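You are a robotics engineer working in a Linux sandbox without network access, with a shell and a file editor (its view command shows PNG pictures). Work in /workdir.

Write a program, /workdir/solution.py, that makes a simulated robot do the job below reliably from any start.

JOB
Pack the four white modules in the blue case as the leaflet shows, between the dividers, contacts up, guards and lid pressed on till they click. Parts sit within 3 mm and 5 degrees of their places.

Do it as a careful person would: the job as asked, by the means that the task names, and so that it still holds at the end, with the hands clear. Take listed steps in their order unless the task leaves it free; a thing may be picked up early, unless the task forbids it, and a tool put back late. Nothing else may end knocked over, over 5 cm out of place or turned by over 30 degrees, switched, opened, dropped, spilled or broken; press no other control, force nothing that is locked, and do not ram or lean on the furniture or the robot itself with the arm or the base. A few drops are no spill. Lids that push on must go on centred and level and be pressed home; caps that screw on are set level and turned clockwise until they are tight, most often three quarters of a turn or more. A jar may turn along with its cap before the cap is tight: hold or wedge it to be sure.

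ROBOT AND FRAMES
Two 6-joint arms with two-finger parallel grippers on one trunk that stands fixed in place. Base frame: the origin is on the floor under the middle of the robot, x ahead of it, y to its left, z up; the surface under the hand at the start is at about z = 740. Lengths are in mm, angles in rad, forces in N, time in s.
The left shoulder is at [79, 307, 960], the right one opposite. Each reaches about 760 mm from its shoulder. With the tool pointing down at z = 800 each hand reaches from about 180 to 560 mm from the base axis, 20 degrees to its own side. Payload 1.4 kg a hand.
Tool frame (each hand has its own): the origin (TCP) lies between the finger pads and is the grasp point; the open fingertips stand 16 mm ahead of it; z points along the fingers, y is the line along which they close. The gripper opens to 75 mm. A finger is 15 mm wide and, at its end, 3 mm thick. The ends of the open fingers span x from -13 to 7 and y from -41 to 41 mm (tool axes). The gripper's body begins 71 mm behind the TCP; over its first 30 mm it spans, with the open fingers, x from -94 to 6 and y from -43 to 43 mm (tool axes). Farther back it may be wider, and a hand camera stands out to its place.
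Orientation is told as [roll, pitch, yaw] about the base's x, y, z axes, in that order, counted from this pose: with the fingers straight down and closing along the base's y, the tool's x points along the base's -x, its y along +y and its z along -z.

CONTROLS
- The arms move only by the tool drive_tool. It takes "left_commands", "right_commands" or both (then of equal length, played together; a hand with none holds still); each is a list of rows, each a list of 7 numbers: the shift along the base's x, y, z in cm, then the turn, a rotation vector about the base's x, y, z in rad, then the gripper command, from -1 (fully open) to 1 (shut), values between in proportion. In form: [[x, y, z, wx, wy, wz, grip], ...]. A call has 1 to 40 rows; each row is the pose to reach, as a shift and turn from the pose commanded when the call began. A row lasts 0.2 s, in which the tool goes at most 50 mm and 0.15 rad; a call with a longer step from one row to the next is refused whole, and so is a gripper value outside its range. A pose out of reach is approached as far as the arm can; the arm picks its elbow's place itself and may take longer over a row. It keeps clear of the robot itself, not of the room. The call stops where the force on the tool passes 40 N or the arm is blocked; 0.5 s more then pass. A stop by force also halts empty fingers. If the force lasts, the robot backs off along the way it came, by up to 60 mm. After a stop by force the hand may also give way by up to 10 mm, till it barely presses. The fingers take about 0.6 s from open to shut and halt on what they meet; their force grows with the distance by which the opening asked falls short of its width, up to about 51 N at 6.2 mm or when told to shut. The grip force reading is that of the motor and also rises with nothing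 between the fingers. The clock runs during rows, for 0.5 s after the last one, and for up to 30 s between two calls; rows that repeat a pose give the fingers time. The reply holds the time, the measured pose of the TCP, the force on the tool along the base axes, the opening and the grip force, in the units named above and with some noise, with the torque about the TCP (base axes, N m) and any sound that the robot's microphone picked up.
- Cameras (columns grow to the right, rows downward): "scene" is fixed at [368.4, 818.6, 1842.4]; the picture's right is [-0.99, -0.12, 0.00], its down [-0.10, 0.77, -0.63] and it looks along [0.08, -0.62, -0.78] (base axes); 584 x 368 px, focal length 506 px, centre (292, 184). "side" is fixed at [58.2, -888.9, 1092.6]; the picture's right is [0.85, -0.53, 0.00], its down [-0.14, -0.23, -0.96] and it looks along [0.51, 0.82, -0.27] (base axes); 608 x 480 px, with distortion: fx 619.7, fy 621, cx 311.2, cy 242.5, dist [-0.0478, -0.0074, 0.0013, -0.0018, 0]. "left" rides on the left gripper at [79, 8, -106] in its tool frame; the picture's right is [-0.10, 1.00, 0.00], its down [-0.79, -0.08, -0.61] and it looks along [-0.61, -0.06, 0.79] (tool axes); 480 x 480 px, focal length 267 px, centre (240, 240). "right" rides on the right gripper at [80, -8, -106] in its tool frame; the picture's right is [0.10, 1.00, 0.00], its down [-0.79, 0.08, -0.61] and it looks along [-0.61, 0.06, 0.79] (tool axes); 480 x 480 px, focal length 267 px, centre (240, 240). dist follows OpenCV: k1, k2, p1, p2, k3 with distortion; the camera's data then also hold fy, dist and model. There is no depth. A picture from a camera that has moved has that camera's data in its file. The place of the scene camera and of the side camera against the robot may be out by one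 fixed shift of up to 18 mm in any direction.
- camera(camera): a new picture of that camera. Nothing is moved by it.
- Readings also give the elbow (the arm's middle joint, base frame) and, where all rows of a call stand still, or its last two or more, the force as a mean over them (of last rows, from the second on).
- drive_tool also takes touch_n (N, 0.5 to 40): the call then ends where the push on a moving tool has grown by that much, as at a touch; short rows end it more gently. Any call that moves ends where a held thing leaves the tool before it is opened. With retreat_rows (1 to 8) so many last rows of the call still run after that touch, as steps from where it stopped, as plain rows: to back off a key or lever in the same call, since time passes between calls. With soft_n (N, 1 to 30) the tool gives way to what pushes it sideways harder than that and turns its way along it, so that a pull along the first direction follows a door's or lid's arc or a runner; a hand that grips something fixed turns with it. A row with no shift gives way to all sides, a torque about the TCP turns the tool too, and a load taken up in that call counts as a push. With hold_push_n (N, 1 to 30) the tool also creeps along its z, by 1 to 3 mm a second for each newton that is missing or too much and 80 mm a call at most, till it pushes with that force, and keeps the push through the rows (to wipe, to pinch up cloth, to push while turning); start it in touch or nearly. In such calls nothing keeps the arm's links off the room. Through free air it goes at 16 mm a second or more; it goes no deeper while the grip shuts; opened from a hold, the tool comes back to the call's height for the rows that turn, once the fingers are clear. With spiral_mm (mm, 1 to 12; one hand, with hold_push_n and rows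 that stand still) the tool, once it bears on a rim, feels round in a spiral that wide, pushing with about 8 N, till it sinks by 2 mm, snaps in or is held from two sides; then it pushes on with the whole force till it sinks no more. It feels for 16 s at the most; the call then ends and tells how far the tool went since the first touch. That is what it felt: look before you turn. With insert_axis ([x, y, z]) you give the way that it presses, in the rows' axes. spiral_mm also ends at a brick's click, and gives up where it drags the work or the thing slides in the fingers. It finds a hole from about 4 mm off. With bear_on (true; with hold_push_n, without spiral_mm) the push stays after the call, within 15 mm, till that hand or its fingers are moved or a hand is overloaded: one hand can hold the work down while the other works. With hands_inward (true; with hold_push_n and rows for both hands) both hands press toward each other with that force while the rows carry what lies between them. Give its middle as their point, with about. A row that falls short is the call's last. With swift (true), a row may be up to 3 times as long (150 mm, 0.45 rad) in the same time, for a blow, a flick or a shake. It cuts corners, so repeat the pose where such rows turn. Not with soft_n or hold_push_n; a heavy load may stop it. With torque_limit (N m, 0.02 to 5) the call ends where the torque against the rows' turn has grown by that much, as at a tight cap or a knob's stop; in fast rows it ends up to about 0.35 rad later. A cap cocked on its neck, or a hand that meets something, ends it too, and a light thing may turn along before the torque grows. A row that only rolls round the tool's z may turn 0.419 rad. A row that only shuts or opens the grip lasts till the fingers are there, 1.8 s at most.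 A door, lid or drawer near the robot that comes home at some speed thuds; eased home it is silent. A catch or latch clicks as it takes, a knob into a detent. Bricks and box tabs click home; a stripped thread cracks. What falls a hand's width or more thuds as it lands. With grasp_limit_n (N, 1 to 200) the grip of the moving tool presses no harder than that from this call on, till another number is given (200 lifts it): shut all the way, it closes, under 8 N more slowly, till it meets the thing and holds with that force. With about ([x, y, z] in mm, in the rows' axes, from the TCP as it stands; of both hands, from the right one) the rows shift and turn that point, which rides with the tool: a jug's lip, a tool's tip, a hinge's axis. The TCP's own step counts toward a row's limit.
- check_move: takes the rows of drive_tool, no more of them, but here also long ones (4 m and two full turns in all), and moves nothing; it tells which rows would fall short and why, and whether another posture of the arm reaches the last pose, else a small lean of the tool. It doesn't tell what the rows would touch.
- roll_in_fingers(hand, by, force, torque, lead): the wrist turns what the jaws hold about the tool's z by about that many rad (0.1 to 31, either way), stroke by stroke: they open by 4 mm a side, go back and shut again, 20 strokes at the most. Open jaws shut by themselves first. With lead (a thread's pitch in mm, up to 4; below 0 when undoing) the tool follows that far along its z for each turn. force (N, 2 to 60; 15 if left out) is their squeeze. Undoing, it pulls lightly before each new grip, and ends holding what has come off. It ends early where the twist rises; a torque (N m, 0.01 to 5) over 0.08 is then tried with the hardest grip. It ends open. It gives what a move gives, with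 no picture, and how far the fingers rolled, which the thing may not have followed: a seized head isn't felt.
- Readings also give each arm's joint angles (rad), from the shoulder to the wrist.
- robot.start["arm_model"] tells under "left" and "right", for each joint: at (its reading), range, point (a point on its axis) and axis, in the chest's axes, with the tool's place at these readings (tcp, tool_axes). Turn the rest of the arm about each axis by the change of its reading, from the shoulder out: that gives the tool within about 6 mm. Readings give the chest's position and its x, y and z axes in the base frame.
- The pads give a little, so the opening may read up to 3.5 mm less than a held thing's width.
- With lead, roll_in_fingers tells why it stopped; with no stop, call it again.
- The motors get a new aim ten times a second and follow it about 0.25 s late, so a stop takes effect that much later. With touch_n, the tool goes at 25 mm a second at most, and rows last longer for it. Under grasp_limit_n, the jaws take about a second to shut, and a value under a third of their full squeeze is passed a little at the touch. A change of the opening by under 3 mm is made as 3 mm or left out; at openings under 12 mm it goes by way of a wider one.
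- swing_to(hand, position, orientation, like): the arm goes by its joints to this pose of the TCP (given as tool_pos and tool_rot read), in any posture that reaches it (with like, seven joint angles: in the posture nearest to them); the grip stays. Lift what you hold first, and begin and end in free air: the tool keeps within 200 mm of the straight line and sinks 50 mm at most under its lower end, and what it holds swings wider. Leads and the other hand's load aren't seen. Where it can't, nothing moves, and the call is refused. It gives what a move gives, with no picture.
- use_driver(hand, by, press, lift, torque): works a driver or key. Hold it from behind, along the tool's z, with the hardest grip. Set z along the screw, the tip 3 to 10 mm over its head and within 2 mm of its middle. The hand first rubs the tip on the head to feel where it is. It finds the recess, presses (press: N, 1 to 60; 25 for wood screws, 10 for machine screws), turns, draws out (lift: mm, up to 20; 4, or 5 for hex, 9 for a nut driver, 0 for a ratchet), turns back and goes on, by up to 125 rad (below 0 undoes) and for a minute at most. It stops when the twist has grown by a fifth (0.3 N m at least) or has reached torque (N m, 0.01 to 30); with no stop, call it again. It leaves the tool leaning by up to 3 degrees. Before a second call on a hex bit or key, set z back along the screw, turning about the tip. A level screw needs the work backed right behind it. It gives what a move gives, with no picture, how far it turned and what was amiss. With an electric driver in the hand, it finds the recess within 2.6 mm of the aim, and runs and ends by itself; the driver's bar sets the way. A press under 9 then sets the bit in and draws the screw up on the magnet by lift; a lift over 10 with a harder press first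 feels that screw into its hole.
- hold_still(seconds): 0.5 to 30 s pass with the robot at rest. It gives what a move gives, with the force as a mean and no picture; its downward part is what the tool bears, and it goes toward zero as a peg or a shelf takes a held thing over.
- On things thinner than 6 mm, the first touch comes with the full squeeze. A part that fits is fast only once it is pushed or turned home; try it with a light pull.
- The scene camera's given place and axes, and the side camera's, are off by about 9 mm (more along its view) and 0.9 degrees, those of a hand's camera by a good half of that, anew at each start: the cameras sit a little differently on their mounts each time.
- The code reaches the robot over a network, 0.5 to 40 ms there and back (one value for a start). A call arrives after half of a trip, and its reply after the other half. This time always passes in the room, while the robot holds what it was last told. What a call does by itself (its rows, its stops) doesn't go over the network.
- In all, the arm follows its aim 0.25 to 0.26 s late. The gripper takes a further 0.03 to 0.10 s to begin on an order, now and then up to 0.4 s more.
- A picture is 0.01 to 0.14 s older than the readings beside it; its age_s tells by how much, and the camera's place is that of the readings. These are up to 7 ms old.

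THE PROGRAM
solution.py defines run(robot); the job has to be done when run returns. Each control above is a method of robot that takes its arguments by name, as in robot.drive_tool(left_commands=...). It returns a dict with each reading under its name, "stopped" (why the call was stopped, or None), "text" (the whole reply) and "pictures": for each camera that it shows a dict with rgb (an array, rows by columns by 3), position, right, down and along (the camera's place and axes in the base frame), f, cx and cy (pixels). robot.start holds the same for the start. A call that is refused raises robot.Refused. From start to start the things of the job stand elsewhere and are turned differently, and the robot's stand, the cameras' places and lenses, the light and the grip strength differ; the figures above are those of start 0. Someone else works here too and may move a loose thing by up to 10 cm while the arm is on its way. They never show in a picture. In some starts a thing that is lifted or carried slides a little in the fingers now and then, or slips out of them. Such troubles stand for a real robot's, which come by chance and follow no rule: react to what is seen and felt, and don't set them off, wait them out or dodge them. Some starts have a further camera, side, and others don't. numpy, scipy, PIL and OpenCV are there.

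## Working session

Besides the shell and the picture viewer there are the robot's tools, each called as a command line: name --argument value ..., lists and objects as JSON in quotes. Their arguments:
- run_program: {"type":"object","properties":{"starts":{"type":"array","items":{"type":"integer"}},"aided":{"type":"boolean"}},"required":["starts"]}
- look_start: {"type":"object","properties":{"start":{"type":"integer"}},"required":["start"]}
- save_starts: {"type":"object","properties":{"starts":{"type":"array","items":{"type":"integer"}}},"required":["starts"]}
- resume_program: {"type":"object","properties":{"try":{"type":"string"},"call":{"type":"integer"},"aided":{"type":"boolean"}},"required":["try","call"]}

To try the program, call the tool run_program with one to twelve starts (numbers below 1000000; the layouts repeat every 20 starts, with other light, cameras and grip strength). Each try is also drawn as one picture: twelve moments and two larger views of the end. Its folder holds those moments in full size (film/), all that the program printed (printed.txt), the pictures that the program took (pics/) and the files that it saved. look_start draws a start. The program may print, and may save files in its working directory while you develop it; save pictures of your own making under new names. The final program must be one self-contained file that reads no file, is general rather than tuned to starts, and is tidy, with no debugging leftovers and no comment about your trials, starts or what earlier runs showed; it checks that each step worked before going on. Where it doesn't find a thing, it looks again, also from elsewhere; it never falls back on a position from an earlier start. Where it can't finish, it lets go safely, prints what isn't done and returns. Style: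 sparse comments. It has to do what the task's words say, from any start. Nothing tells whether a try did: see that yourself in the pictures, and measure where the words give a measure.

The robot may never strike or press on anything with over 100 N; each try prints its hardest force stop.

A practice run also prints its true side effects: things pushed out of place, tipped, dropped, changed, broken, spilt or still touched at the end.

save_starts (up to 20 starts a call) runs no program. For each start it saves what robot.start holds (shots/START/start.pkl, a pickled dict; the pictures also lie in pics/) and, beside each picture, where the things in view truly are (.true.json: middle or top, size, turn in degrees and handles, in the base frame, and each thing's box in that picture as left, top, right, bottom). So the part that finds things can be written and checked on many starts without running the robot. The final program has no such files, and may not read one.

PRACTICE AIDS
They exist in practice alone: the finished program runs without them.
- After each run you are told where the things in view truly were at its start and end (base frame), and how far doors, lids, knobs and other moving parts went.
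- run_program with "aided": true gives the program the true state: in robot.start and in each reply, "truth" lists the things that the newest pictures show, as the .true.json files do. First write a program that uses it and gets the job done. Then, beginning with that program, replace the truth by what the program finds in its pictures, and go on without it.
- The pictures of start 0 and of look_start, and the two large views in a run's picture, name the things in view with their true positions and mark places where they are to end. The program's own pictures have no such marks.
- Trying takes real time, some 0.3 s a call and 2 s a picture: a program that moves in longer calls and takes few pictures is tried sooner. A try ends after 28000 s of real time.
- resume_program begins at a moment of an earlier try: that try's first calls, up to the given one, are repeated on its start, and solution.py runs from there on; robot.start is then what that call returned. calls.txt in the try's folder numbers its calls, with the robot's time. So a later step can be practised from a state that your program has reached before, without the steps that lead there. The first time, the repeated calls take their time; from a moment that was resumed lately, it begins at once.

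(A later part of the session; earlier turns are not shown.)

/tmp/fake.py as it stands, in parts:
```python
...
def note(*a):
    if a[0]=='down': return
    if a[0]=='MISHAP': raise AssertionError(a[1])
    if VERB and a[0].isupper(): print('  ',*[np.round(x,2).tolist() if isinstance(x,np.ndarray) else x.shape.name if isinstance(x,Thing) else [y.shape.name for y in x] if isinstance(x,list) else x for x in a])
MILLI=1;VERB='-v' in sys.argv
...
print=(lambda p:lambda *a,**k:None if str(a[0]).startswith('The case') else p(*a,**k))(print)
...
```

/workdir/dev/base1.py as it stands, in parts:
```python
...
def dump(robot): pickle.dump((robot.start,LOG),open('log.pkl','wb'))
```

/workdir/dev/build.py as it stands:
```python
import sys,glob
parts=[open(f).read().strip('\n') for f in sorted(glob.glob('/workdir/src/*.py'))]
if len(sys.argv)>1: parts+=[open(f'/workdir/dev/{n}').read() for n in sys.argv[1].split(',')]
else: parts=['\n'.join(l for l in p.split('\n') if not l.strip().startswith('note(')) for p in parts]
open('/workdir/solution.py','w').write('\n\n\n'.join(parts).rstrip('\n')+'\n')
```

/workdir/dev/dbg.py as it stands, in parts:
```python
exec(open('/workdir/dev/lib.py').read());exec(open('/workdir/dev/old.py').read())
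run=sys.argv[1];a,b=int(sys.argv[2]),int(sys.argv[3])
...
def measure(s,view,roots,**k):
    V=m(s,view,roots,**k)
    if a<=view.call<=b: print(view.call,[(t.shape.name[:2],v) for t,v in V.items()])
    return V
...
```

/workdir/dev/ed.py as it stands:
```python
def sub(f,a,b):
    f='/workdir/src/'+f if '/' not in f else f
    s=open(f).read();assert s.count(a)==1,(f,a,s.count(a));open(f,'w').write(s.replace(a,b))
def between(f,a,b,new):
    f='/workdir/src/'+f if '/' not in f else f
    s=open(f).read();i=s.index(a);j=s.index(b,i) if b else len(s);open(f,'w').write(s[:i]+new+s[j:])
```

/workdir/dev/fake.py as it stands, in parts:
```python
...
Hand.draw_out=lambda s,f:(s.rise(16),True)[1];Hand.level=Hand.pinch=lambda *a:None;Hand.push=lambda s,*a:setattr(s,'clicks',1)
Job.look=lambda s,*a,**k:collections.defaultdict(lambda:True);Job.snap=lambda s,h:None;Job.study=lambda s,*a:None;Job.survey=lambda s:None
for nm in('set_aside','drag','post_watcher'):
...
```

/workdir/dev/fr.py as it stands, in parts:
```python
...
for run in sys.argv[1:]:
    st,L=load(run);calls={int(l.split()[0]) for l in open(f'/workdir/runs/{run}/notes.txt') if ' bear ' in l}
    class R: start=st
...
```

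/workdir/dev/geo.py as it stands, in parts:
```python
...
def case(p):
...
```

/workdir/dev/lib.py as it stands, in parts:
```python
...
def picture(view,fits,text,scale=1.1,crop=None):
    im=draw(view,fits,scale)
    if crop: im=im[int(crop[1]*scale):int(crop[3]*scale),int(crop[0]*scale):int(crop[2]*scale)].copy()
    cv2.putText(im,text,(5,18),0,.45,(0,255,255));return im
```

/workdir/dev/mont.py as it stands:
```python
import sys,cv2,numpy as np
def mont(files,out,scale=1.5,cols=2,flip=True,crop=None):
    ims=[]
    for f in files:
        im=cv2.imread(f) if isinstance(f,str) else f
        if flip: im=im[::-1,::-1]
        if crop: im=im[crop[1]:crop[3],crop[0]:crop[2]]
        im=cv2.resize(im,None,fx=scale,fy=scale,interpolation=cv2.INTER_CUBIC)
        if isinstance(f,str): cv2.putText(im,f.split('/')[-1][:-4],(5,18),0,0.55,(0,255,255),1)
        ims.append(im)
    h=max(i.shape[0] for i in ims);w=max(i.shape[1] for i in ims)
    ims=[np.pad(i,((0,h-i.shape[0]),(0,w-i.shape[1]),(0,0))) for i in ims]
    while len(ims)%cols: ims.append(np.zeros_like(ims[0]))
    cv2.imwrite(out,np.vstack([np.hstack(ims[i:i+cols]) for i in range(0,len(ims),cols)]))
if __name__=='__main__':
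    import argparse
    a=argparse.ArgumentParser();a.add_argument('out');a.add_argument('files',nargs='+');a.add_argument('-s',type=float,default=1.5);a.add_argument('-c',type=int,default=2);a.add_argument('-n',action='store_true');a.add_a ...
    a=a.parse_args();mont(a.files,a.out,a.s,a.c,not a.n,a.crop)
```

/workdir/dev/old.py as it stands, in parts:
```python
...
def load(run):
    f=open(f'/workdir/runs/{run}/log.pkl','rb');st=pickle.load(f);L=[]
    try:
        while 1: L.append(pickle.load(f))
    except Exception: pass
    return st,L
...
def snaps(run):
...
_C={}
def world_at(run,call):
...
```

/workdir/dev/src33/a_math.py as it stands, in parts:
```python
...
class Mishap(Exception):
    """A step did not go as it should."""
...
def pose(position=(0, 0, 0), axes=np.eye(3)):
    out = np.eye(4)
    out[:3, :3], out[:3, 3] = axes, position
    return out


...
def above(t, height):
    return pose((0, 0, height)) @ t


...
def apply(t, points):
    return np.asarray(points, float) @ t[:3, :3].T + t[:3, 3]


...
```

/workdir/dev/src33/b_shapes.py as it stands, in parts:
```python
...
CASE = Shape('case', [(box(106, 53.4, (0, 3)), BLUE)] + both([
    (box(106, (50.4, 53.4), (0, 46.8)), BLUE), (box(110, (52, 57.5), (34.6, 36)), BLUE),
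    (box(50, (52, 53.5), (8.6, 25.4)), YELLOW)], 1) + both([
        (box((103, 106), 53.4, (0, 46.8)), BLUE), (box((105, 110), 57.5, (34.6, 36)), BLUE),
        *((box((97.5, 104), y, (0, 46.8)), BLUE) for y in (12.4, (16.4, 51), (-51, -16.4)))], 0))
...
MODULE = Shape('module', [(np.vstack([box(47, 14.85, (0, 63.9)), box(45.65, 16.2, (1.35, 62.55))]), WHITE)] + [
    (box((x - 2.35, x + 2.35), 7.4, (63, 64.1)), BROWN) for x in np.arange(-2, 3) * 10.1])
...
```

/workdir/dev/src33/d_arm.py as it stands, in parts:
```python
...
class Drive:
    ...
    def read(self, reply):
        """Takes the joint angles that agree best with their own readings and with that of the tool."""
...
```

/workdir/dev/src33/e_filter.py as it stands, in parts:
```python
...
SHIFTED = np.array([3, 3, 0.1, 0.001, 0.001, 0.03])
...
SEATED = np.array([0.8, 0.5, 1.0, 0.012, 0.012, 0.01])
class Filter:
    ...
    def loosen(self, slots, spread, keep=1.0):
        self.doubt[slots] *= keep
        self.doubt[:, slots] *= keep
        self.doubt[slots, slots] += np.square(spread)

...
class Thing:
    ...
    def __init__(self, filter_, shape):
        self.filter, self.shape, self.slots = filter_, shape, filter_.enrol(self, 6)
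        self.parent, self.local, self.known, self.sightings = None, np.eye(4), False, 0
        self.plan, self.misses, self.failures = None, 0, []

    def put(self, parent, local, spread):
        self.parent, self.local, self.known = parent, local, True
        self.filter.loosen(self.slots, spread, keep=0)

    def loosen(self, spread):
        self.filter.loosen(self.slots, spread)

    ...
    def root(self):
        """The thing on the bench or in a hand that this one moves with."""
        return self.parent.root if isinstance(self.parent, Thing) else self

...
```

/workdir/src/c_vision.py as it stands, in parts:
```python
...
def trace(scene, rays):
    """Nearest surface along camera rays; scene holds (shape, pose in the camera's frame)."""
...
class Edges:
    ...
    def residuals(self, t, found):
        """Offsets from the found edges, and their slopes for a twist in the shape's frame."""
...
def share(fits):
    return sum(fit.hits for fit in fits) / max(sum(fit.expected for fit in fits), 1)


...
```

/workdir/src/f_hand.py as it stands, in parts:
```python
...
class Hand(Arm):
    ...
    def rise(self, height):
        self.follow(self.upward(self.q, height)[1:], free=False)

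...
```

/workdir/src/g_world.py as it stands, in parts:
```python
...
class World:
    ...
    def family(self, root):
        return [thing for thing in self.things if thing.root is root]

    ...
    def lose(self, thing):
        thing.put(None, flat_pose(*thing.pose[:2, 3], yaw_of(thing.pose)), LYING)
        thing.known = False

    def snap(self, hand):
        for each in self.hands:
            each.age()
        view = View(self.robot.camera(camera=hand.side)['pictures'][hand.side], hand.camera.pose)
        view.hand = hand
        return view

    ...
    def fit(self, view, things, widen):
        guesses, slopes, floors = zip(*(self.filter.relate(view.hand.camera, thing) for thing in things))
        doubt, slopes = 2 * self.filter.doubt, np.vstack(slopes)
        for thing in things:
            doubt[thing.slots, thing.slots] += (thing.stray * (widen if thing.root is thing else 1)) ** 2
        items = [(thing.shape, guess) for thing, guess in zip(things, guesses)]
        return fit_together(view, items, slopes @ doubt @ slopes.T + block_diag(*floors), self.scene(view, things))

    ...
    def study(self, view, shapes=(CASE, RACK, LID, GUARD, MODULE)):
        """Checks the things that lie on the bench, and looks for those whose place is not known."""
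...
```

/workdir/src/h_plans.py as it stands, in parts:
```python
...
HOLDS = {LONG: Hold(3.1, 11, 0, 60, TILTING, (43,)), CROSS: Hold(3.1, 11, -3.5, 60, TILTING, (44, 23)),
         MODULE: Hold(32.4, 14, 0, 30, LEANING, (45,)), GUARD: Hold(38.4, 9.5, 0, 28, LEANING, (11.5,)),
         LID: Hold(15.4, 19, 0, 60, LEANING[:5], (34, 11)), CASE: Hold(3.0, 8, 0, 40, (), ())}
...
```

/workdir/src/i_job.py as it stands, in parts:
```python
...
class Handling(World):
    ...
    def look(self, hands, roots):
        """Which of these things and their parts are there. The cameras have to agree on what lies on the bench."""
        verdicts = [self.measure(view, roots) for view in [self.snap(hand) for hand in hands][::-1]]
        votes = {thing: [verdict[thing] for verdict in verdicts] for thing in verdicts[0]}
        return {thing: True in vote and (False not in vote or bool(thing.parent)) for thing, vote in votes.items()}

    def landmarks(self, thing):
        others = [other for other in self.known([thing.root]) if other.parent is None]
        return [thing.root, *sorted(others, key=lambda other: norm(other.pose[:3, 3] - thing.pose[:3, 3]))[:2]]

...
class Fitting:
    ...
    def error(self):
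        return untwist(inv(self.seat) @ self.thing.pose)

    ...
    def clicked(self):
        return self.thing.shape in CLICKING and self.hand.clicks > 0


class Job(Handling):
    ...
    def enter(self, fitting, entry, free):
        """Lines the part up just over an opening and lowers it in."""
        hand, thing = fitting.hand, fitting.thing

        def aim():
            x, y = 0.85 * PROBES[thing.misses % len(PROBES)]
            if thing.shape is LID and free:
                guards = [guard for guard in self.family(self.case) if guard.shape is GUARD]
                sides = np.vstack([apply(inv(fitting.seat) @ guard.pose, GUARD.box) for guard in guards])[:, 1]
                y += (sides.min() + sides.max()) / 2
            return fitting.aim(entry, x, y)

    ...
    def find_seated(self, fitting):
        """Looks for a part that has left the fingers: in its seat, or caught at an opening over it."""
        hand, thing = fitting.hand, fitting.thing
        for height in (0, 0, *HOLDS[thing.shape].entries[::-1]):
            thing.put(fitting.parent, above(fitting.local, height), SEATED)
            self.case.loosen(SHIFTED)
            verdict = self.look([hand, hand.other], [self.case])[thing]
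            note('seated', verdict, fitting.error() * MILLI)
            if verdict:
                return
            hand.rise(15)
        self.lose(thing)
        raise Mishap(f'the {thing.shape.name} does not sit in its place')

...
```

View /workdir/view/a.png

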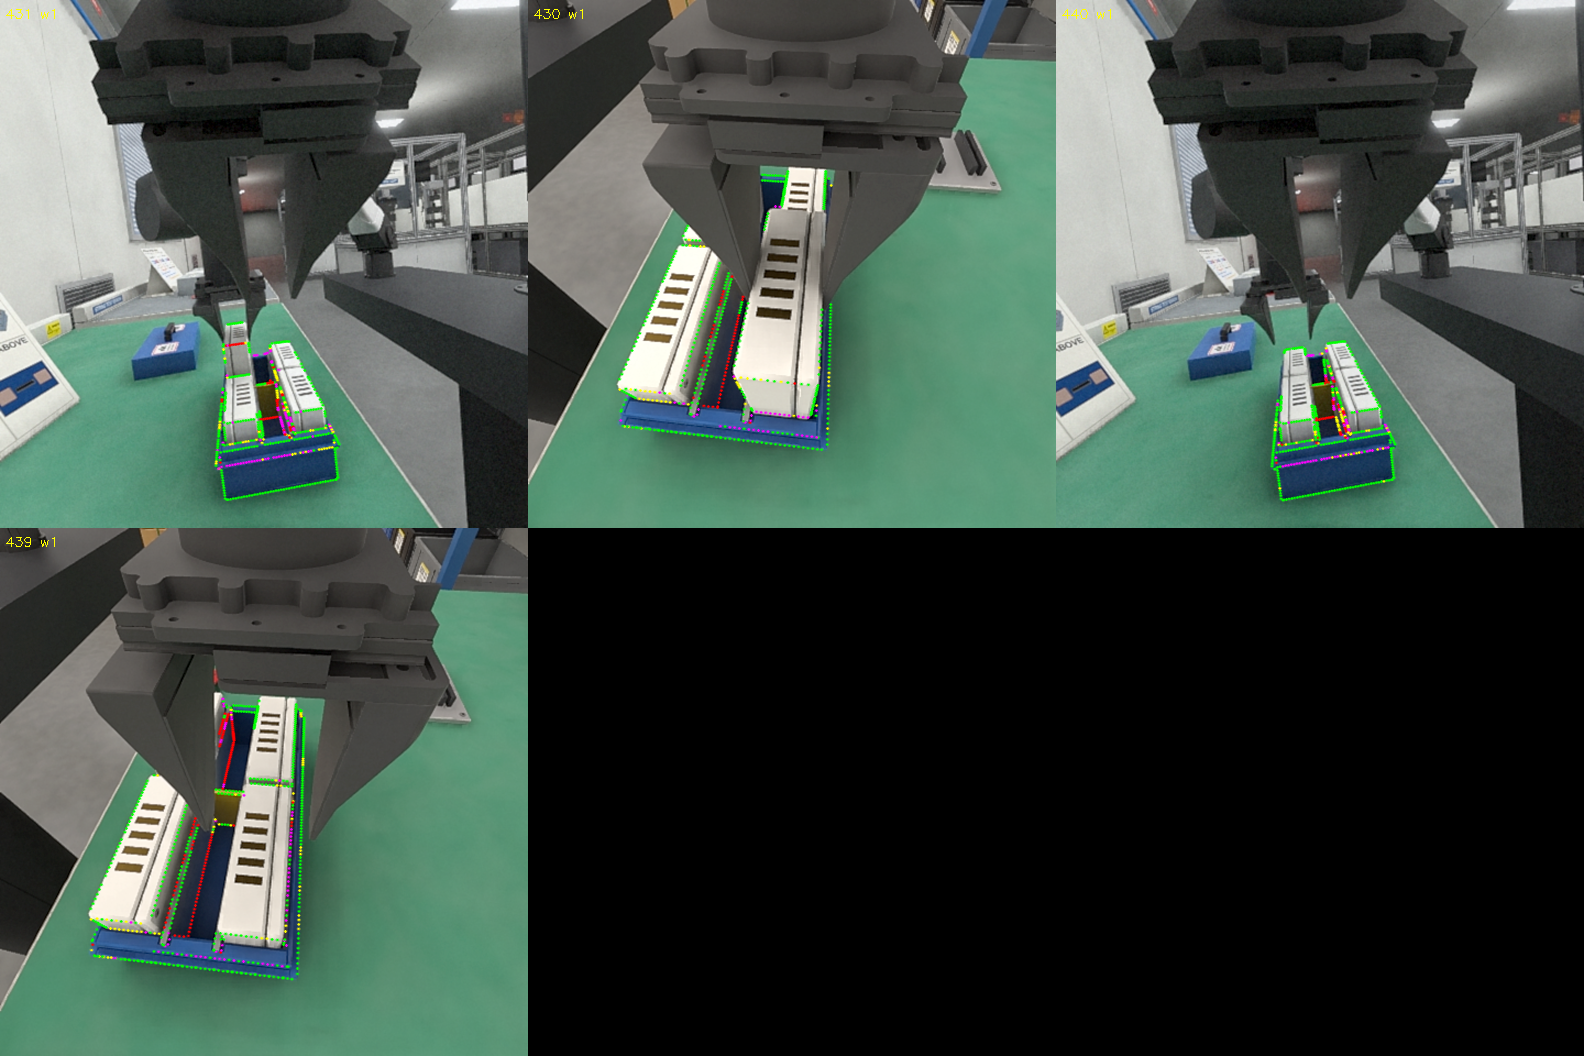

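```bash
cd /workdir && cat > dev/seated.py <<'E'
exec(open('/workdir/dev/lib.py').read());exec(open('/workdir/dev/old.py').read())
out=[]
for run in sys.argv[2:]:
    calls=[int(l.split()[0]) for l in open(f'/workdir/runs/{run}/notes.txt') if ' seated ' in l and ' 45. ' not in l]
    for c in calls:
        J,_=world_at(run,c)
        fam=J.family(J.case)[1:];thing=max(fam,key=lambda t:np.trace(J.filter.doubt[np.ix_(t.slots,t.slots)][:3,:3]));i=J.things.index(thing)
        row=[run,c,thing.shape.name]
        for h in (0,HOLDS[thing.shape].entries[-1]):
            J,vw=world_at(run,c);_,vo=world_at(run,c-1);vo.hand=vw.hand.other;t=J.things[i];t.local=above(t.local,h);F=[];_f=J.fit
            J.fit=lambda *x:(F.append(_f(*x)),F[-1])[1]
            for v in (vw,vo):
                del F[:];J.measure(v,[J.case]);best=max(F,key=share);f=best[J.family(J.case).index(t)]
                off=np.abs(f.edges.residuals(f.pose,f.found)[0]);z=apply(f.pose,f.edges.points)[:,2];o=f.edges.shade==0
                hit=(f.weight>0)&(off<np.maximum(1,1.0*v.f/z))
                row.append((int(f.hits),int(f.expected),int((hit&o).sum()),int(((hit|f.lit)&o).sum()),int(best[0].hits),int(best[0].expected),share(best)))
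        out.append(row)
    _C.clear()
pickle.dump(out,open(f'/workdir/view/seated{sys.argv[1]}.pkl','wb'))
E
export OMP_NUM_THREADS=1 OPENBLAS_NUM_THREADS=1
(timeout 570 python3 dev/seated.py A 035_start230 035_start214 035_start205 035_start206 035_start212 035_start213 035_start215 2>&1 | tail -5) & (timeout 570 python3 dev/seated.py B 035_start217 035_start218 035_start219 035_start220 033_start209 033_start211 033_start203 2>&1 | tail -5); wait
python3 - <<'E'
import pickle,glob,numpy as np,collections
R=[r for f in glob.glob('/workdir/view/seated?.pkl') for r in pickle.load(open(f,'rb'))]
G=collections.defaultdict(list)
for r in R: G[r[2]].append(np.array(r[3:]))
P=lambda x:np.percentile(x,[0,5,50,95,100]).round(2)
for k,v in G.items():
    v=np.array(v);print(k,len(v),'expected watcher',P(v[:,0,1]),'own',P(v[:,1,1]))
    for nm,a in(('true',0),('raised',2)):
        for tol,b in(('1px',0),('1mm',2)):
            print('  ',nm,tol,'watch',P(v[:,a,b]/np.maximum(v[:,a,b+1],1)),'own',P(v[:,a+1,b]/np.maximum(v[:,a+1,b+1],1)),'pooled',P(v[:,a:a+2,b].sum(1)/np.maximum(v[:,a:a+2,b+1].sum(1),1)))
E
```

```text
long divider 28 expected watcher [ 10.    14.7   81.5  138.65 143.  ] own [146.   152.75 181.5  218.6  224.  ]
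   true 1px watch [0.68 0.87 0.99 1.   1.  ] own [0.97 0.97 1.   1.   1.  ] pooled [0.9  0.97 0.99 1.   1.  ]
   true 1mm watch [0.68 0.88 0.99 1.   1.  ] own [0.98 0.98 1.   1.   1.  ] pooled [0.91 0.97 0.99 1.   1.  ]
   raised 1px watch [0.03 0.1  0.25 0.58 0.68] own [0.39 0.41 0.63 0.73 0.78] pooled [0.31 0.32 0.49 0.65 0.68]
   raised 1mm watch [0.03 0.1  0.25 0.58 0.68] own [0.62 0.63 0.74 0.86 0.9 ] pooled [0.41 0.43 0.55 0.73 0.8 ]
cross divider 14 expected watcher [46.   47.95 62.5  72.05 74.  ] own [62.  64.6 72.  81.8 87. ]
   true 1px watch [0.94 0.94 0.97 1.   1.  ] own [0.78 0.81 0.93 0.98 0.99] pooled [0.86 0.87 0.94 0.98 0.99]
   true 1mm watch [0.94 0.94 0.97 1.   1.  ] own [0.84 0.86 0.94 0.98 0.99] pooled [0.89 0.9  0.95 0.98 0.99]
   raised 1px watch [0.37 0.39 0.44 0.54 0.57] own [0.49 0.5  0.61 0.79 0.83] pooled [0.47 0.47 0.58 0.68 0.71]
   raised 1mm watch [0.37 0.39 0.44 0.54 0.57] own [0.6  0.61 0.72 0.84 0.85] pooled [0.54 0.55 0.62 0.71 0.72]
module 57 expected watcher [14.  18.8 44.  58.2 60. ] own [20.  22.8 67.  95.2 97. ]
   true 1px watch [0.79 0.88 0.98 1.   1.  ] own [0.44 0.62 0.93 1.   1.  ] pooled [0.61 0.74 0.94 0.99 1.  ]
   true 1mm watch [0.79 0.88 0.98 1.   1.  ] own [0.59 0.77 0.97 1.   1.  ] pooled [0.71 0.87 0.96 0.99 1.  ]
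   raised 1px watch [0.12 0.16 0.45 0.89 0.92] own [0.06 0.14 0.41 0.67 0.9 ] pooled [0.17 0.22 0.47 0.59 0.67]
   raised 1mm watch [0.12 0.16 0.45 0.89 0.92] own [0.06 0.18 0.48 0.84 0.92] pooled [0.19 0.28 0.51 0.65 0.69]
guard 48 expected watcher [ 1.  27.7 48.  72.3 81. ] own [53. 54. 75. 80. 80.]
   true 1px watch [0.85 0.92 1.   1.   1.  ] own [0.82 0.9  0.97 1.   1.  ] pooled [0.87 0.92 0.97 1.   1.  ]
   true 1mm watch [0.85 0.92 1.   1.   1.  ] own [0.91 0.95 0.99 1.   1.  ] pooled [0.92 0.94 0.98 1.   1.  ]
   raised 1px watch [0.   0.09 0.37 1.   1.  ] own [0.29 0.35 0.83 1.   1.  ] pooled [0.36 0.41 0.66 0.97 0.99]
   raised 1mm watch [0.   0.09 0.37 1.   1.  ] own [0.34 0.43 0.85 1.   1.  ] pooled [0.38 0.41 0.68 0.99 1.  ]
lid 12 expected watcher [239.  248.9 286.5 342.  342. ] own [312.   315.85 329.5  338.15 342.  ]
   true 1px watch [0.77 0.81 0.92 0.96 0.97] own [0.79 0.79 0.86 0.92 0.93] pooled [0.78 0.8  0.88 0.94 0.95]
   true 1mm watch [0.77 0.81 0.92 0.96 0.97] own [0.83 0.84 0.89 0.95 0.95] pooled [0.83 0.84 0.9  0.95 0.96]
   raised 1px watch [0.76 0.78 0.91 0.97 0.97] own [0.76 0.77 0.86 0.94 0.94] pooled [0.77 0.79 0.88 0.95 0.95]
   raised 1mm watch [0.76 0.78 0.92 0.97 0.97] own [0.84 0.85 0.89 0.95 0.96] pooled [0.81 0.83 0.9  0.96 0.96]
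```

```bash
cd /workdir && python3 - <<'E'
import pickle,glob,numpy as np,collections
R=[r for f in glob.glob('/workdir/view/seated?.pkl') for r in pickle.load(open(f,'rb'))]
P=lambda x:np.percentile(x,[0,1,5,50,95,100]).round(2)
v=np.array([r[3:5] for r in R])
for i,n in enumerate(('watch','own')):
    print(n,'exp',P(v[:,i,5]),'own',P(v[:,i,4]/np.maximum(v[:,i,5],1)),'group',P(v[:,i,6]),'max',P(np.maximum(v[:,i,6],v[:,i,4]/np.maximum(v[:,i,5],1))))
E
grep -n "def measure" -A34 src/g_world.py
```

```text
watch exp [106.   130.96 165.6  270.   385.   441.  ] own [0.75 0.78 0.83 0.93 0.99 1.  ] group [0.77 0.81 0.85 0.93 0.97 0.98] max [0.82 0.83 0.86 0.94 0.99 1.  ]
own exp [  0.    0.    0.  147.  282.1 400. ] own [0.  0.  0.  0.9 1.  1. ] group [0.73 0.76 0.78 0.91 0.99 1.  ] max [0.77 0.78 0.79 0.93 1.   1.  ]
53:    def measure(self, view, roots, least=0.6):
54-        """Fits these things and all that they hold. For each: True if it is there, False if not, None if hidden."""
55-        things, best = [thing for root in roots for thing in self.family(root)], -1
56-        for widen in (1, 4):
57-            trial = self.fit(view, things, widen)
58-            if share(trial) > best:
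59-                fits, best, stretch = dict(zip(things, trial)), share(trial), widen
60-            groups = {root: [fits[thing] for thing in self.family(root)] for root in roots}
61-            if all(share(group) > 0.75 or sum(fit.expected for fit in group) < 20 for group in groups.values()):
62-                break
63-        verdicts, camera = {}, view.hand.camera
64-        moved = [thing for thing, fit in fits.items() if self.filter.surprise(camera, thing, fit) > 22]
65-        for thing, fit in fits.items():
66-            group = groups[thing.root]
67-            judged = group if thing.root is thing else [fit]
68-            enough = sum(each.expected for each in judged) >= 20
69-            # The long edges of a thing that was pushed lengthwise still fit.
70-            needed = max(least, 0.7) if thing.root in moved and thing.root.parent is None else least
71-            verdicts[thing] = bool(min(share(group), share(judged)) >= needed) if enough else None
72-        good = [thing for thing, fit in fits.items() if verdicts[thing] and share([fit]) > 0.5]
73-        for root in {thing.root for thing in good if thing in moved}:
74-            root.loosen(2 * stretch * root.stray)
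75-        for thing in sorted(good, key=lambda thing: -fits[thing].hits):
76-            if self.filter.surprise(camera, thing, fits[thing]) < 40:
77-                self.filter.update(camera, thing, fits[thing])
78-                thing.sightings += 1
79-        return verdicts
80-
81-    def find_fingers(self, hand, views):
82-        fit = TipFit(views, inv(hand.camera.local), hand.width)
83-        if fit.found:
84-            self.filter.update(hand.camera, hand, fit)
85-        return fit.found
86-
87-    def find_front(self, view):
```

```bash
cd /workdir && python3 - <<'E'
exec(open('/workdir/dev/ed.py').read())
between('g_world.py','''        for thing, fit in fits.items():
            group = groups[thing.root]
''','''        good = [thing''','''        for thing, fit in fits.items():
            group, body = groups[thing.root], fits[thing.root]
            support = max(share(group), share([body]) * (body.expected >= 40))
            # The long edges of a thing that was pushed lengthwise still fit.
            needed = max(least, 0.7) if thing.root in moved and thing.root.parent is None else least
            if thing.root is not thing:
                group, support = [fit], min(support, share([fit]))
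            verdicts[thing] = bool(support >= needed) if sum(each.expected for each in group) >= 20 else None
            thing.fit = fit
''')
sub('e_filter.py','self.plan, self.misses, self.failures = None, 0, []','self.fit, self.plan, self.misses, self.failures = None, None, 0, []')
between('i_job.py','''        """Which of these things and their parts''','''    def landmarks''','''        """Verdicts on these things and what they hold. On things on the bench, the last hand has the last word."""
        verdicts = {}
        for view in [self.snap(hand) for hand in hands][::-1]:
            for thing, verdict in self.measure(view, roots).items():
                if verdicts.get(thing) is None or verdict and thing.parent:
                    verdicts[thing] = verdict
        return verdicts

''')
between('i_job.py','''        for height in (0, 0, *HOLDS''','''        self.lose(thing)
        raise Mishap(f'the {thing.shape.name} does not sit''','''        heights = (0,) if fitting.clicked() else (0, *HOLDS[thing.shape].entries)

        def support(height):
            thing.put(fitting.parent, above(fitting.local, height), SEATED)
            self.case.loosen(SHIFTED)
            fits = []
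            for view in views:
                self.measure(view, [self.case])
                fits.append(thing.fit)
            note('seated', share(fits), fitting.error() * MILLI)
            return share(fits)

        for _ in range(3):
            views = [self.snap(each) for each in (hand, hand.other)][::-1]
            if support(0) > 0.8 or support(max(heights, key=support)) > 0.55:
                return
            hand.rise(20)
''')
sub('i_job.py','''        hand, thing = fitting.hand, fitting.thing
        heights =''','''        hand, thing = fitting.hand, fitting.thing
        heights =''')
E
sed -n '/def find_seated/,/def seat/p' src/i_job.py; sed -i 's/^Job.look=/Job.find_seated=lambda *a:None;Job.look=/' dev/fake.py; python3 dev/fake.py -r 180 189; python3 - <<'E'
import sys;sys.argv=['x']
exec(open('/workdir/dev/lib.py').read());exec(open('/workdir/dev/old.py').read())
for run,c in(('033_start200',166),('033_start200',167),('035_start214',469),('035_start214',482),('035_start214',537),('035_start230',467),('035_start230',485)):
    J,v=world_at(run,c);J.case.known=True;roots=[J.case]
    print(run,v.call,[(t.shape.name[:2],x,int(t.fit.hits),int(t.fit.expected)) for t,x in J.measure(v,roots).items()])
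E
```

```text
    def find_seated(self, fitting):
        """Looks for a part that has left the fingers: in its seat, or caught at an opening over it."""
        hand, thing = fitting.hand, fitting.thing
        heights = (0,) if fitting.clicked() else (0, *HOLDS[thing.shape].entries)

        def support(height):
            thing.put(fitting.parent, above(fitting.local, height), SEATED)
            self.case.loosen(SHIFTED)
            fits = []
            for view in views:
                self.measure(view, [self.case])
                fits.append(thing.fit)
            note('seated', share(fits), fitting.error() * MILLI)
            return share(fits)

        for _ in range(3):
            views = [self.snap(each) for each in (hand, hand.other)][::-1]
            if support(0) > 0.8 or support(max(heights, key=support)) > 0.55:
                return
            hand.rise(20)
        self.lose(thing)
        raise Mishap(f'the {thing.shape.name} does not sit in its place')

    def seat(self, fitting):
180 ok gap 14 aside 1 drag 2 blind 0 6s lL0/22 lL0/12 cL0/2 mR16/0 gL16/0 gL24/0
189 ok gap 15 aside 2 drag 2 blind 0 7s lL8/16 lL16/10 cL8/4 mR16/0 gR8/0
033_start200 166 [('ca', False, 88, 147)]
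033_start200 167 [('ca', False, 73, 201)]
035_start214 469 [('ca', False, 36, 38), ('cr', False, 18, 20), ('lo', False, 6, 60), ('lo', None, 2, 2), ('mo', False, 21, 22), ('mo', False, 4, 56), ('mo', None, 9, 17), ('mo', False, 6, 21)]
035_start214 482 [('ca', True, 44, 44), ('cr', None, 16, 19), ('lo', False, 4, 58), ('lo', None, 1, 1), ('mo', None, 17, 18), ('mo', False, 17, 47), ('mo', True, 26, 33), ('mo', None, 4, 16)]
035_start214 537 [('ca', True, 50, 55), ('cr', True, 18, 20), ('lo', False, 3, 70), ('lo', None, 2, 2), ('mo', True, 22, 25), ('mo', False, 23, 56), ('mo', None, 3, 17), ('mo', None, 7, 17)]
035_start230 467 [('ca', False, 36, 79), ('cr', False, 0, 22), ('lo', False, 7, 33), ('lo', None, 0, 0), ('mo', None, 0, 0), ('mo', None, 0, 3), ('mo', None, 0, 0)]
035_start230 485 [('ca', False, 37, 80), ('cr', False, 9, 38), ('lo', False, 49, 87), ('lo', None, 0, 0), ('mo', None, 0, 0), ('mo', False, 42, 44), ('mo', None, 0, 0)]
```

```bash
cd /workdir && python3 - <<'E'
import sys;sys.argv=['x']
exec(open('/workdir/dev/lib.py').read());exec(open('/workdir/dev/old.py').read())
run='035_start230';S=snaps(run);ims=[]
for c in [c for c in S if 447<c<=480]:
    res=[]
    for full in (0,1):
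        J,v=world_at(run,c);J.case.known=False
        m=[t for t in J.things if t.shape is MODULE and t.parent is None][0]
        if full: m.put(J.case,pose((-49.5,-33.2,3)),SEATED)
        else: m.known=False
        J.study(v,[CASE]);res.append((J.case.known,J.case.fit and (int(J.case.fit.hits),int(J.case.fit.expected)),J.case.pose[:2,3].round()))
    print(c,v.hand.side,res)
    if len(ims)<12: ims.append(picture(v,[],str(c),.7))
mont(ims,'/workdir/view/a.png',1,4,False)
E
```

```text
449 right [(True, (271, 307), array([352.,   1.])), (True, (271, 283), array([352.,   0.]))]
451 right [(False, None, array([351.,  -0.])), (False, None, array([351.,  -0.]))]
453 left [(True, (258, 329), array([352.,   3.])), (True, (257, 281), array([352.,   3.]))]
455 left [(False, None, array([352.,   1.])), (False, None, array([352.,   1.]))]
457 right [(False, None, array([352.,   1.])), (False, None, array([352.,   1.]))]
459 right [(False, None, array([352.,   1.])), (False, None, array([352.,   1.]))]
461 left [(False, None, array([352.,   1.])), (False, None, array([352.,   1.]))]
463 left [(False, None, array([352.,   1.])), (False, None, array([352.,   1.]))]
465 right [(False, None, array([352.,   1.])), (False, None, array([352.,   1.]))]
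467 right [(False, None, array([352.,   1.])), (False, None, array([352.,   1.]))]
469 left [(False, None, array([352.,   0.])), (True, (172, 189), array([353.,   1.]))]
471 left [(False, None, array([352.,   0.])), (False, None, array([352.,   0.]))]
473 right [(False, None, array([352.,   0.])), (False, None, array([352.,   0.]))]
475 right [(False, None, array([352.,   0.])), (False, None, array([352.,   0.]))]
477 left [(False, None, array([352.,   0.])), (False, None, array([352.,   0.]))]
479 left [(False, None, array([352.,   0.])), (False, None, array([352.,   0.]))]
```

View /workdir/view/a.png

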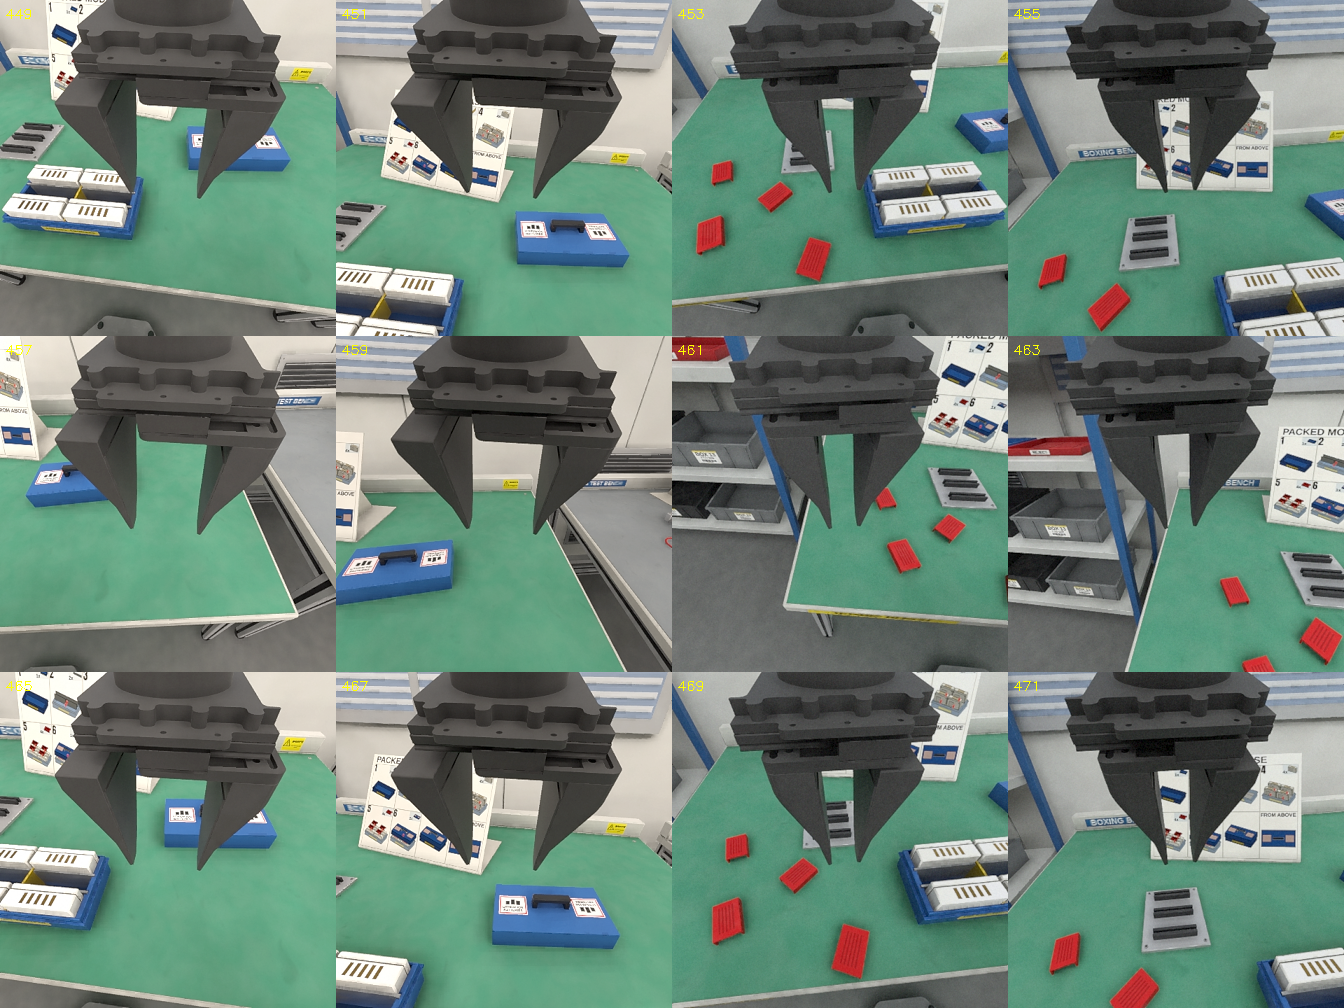

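```bash
cd /workdir && python3 dev/build.py rec.py && cp -r src dev/src36
```

```text
(no output)
```

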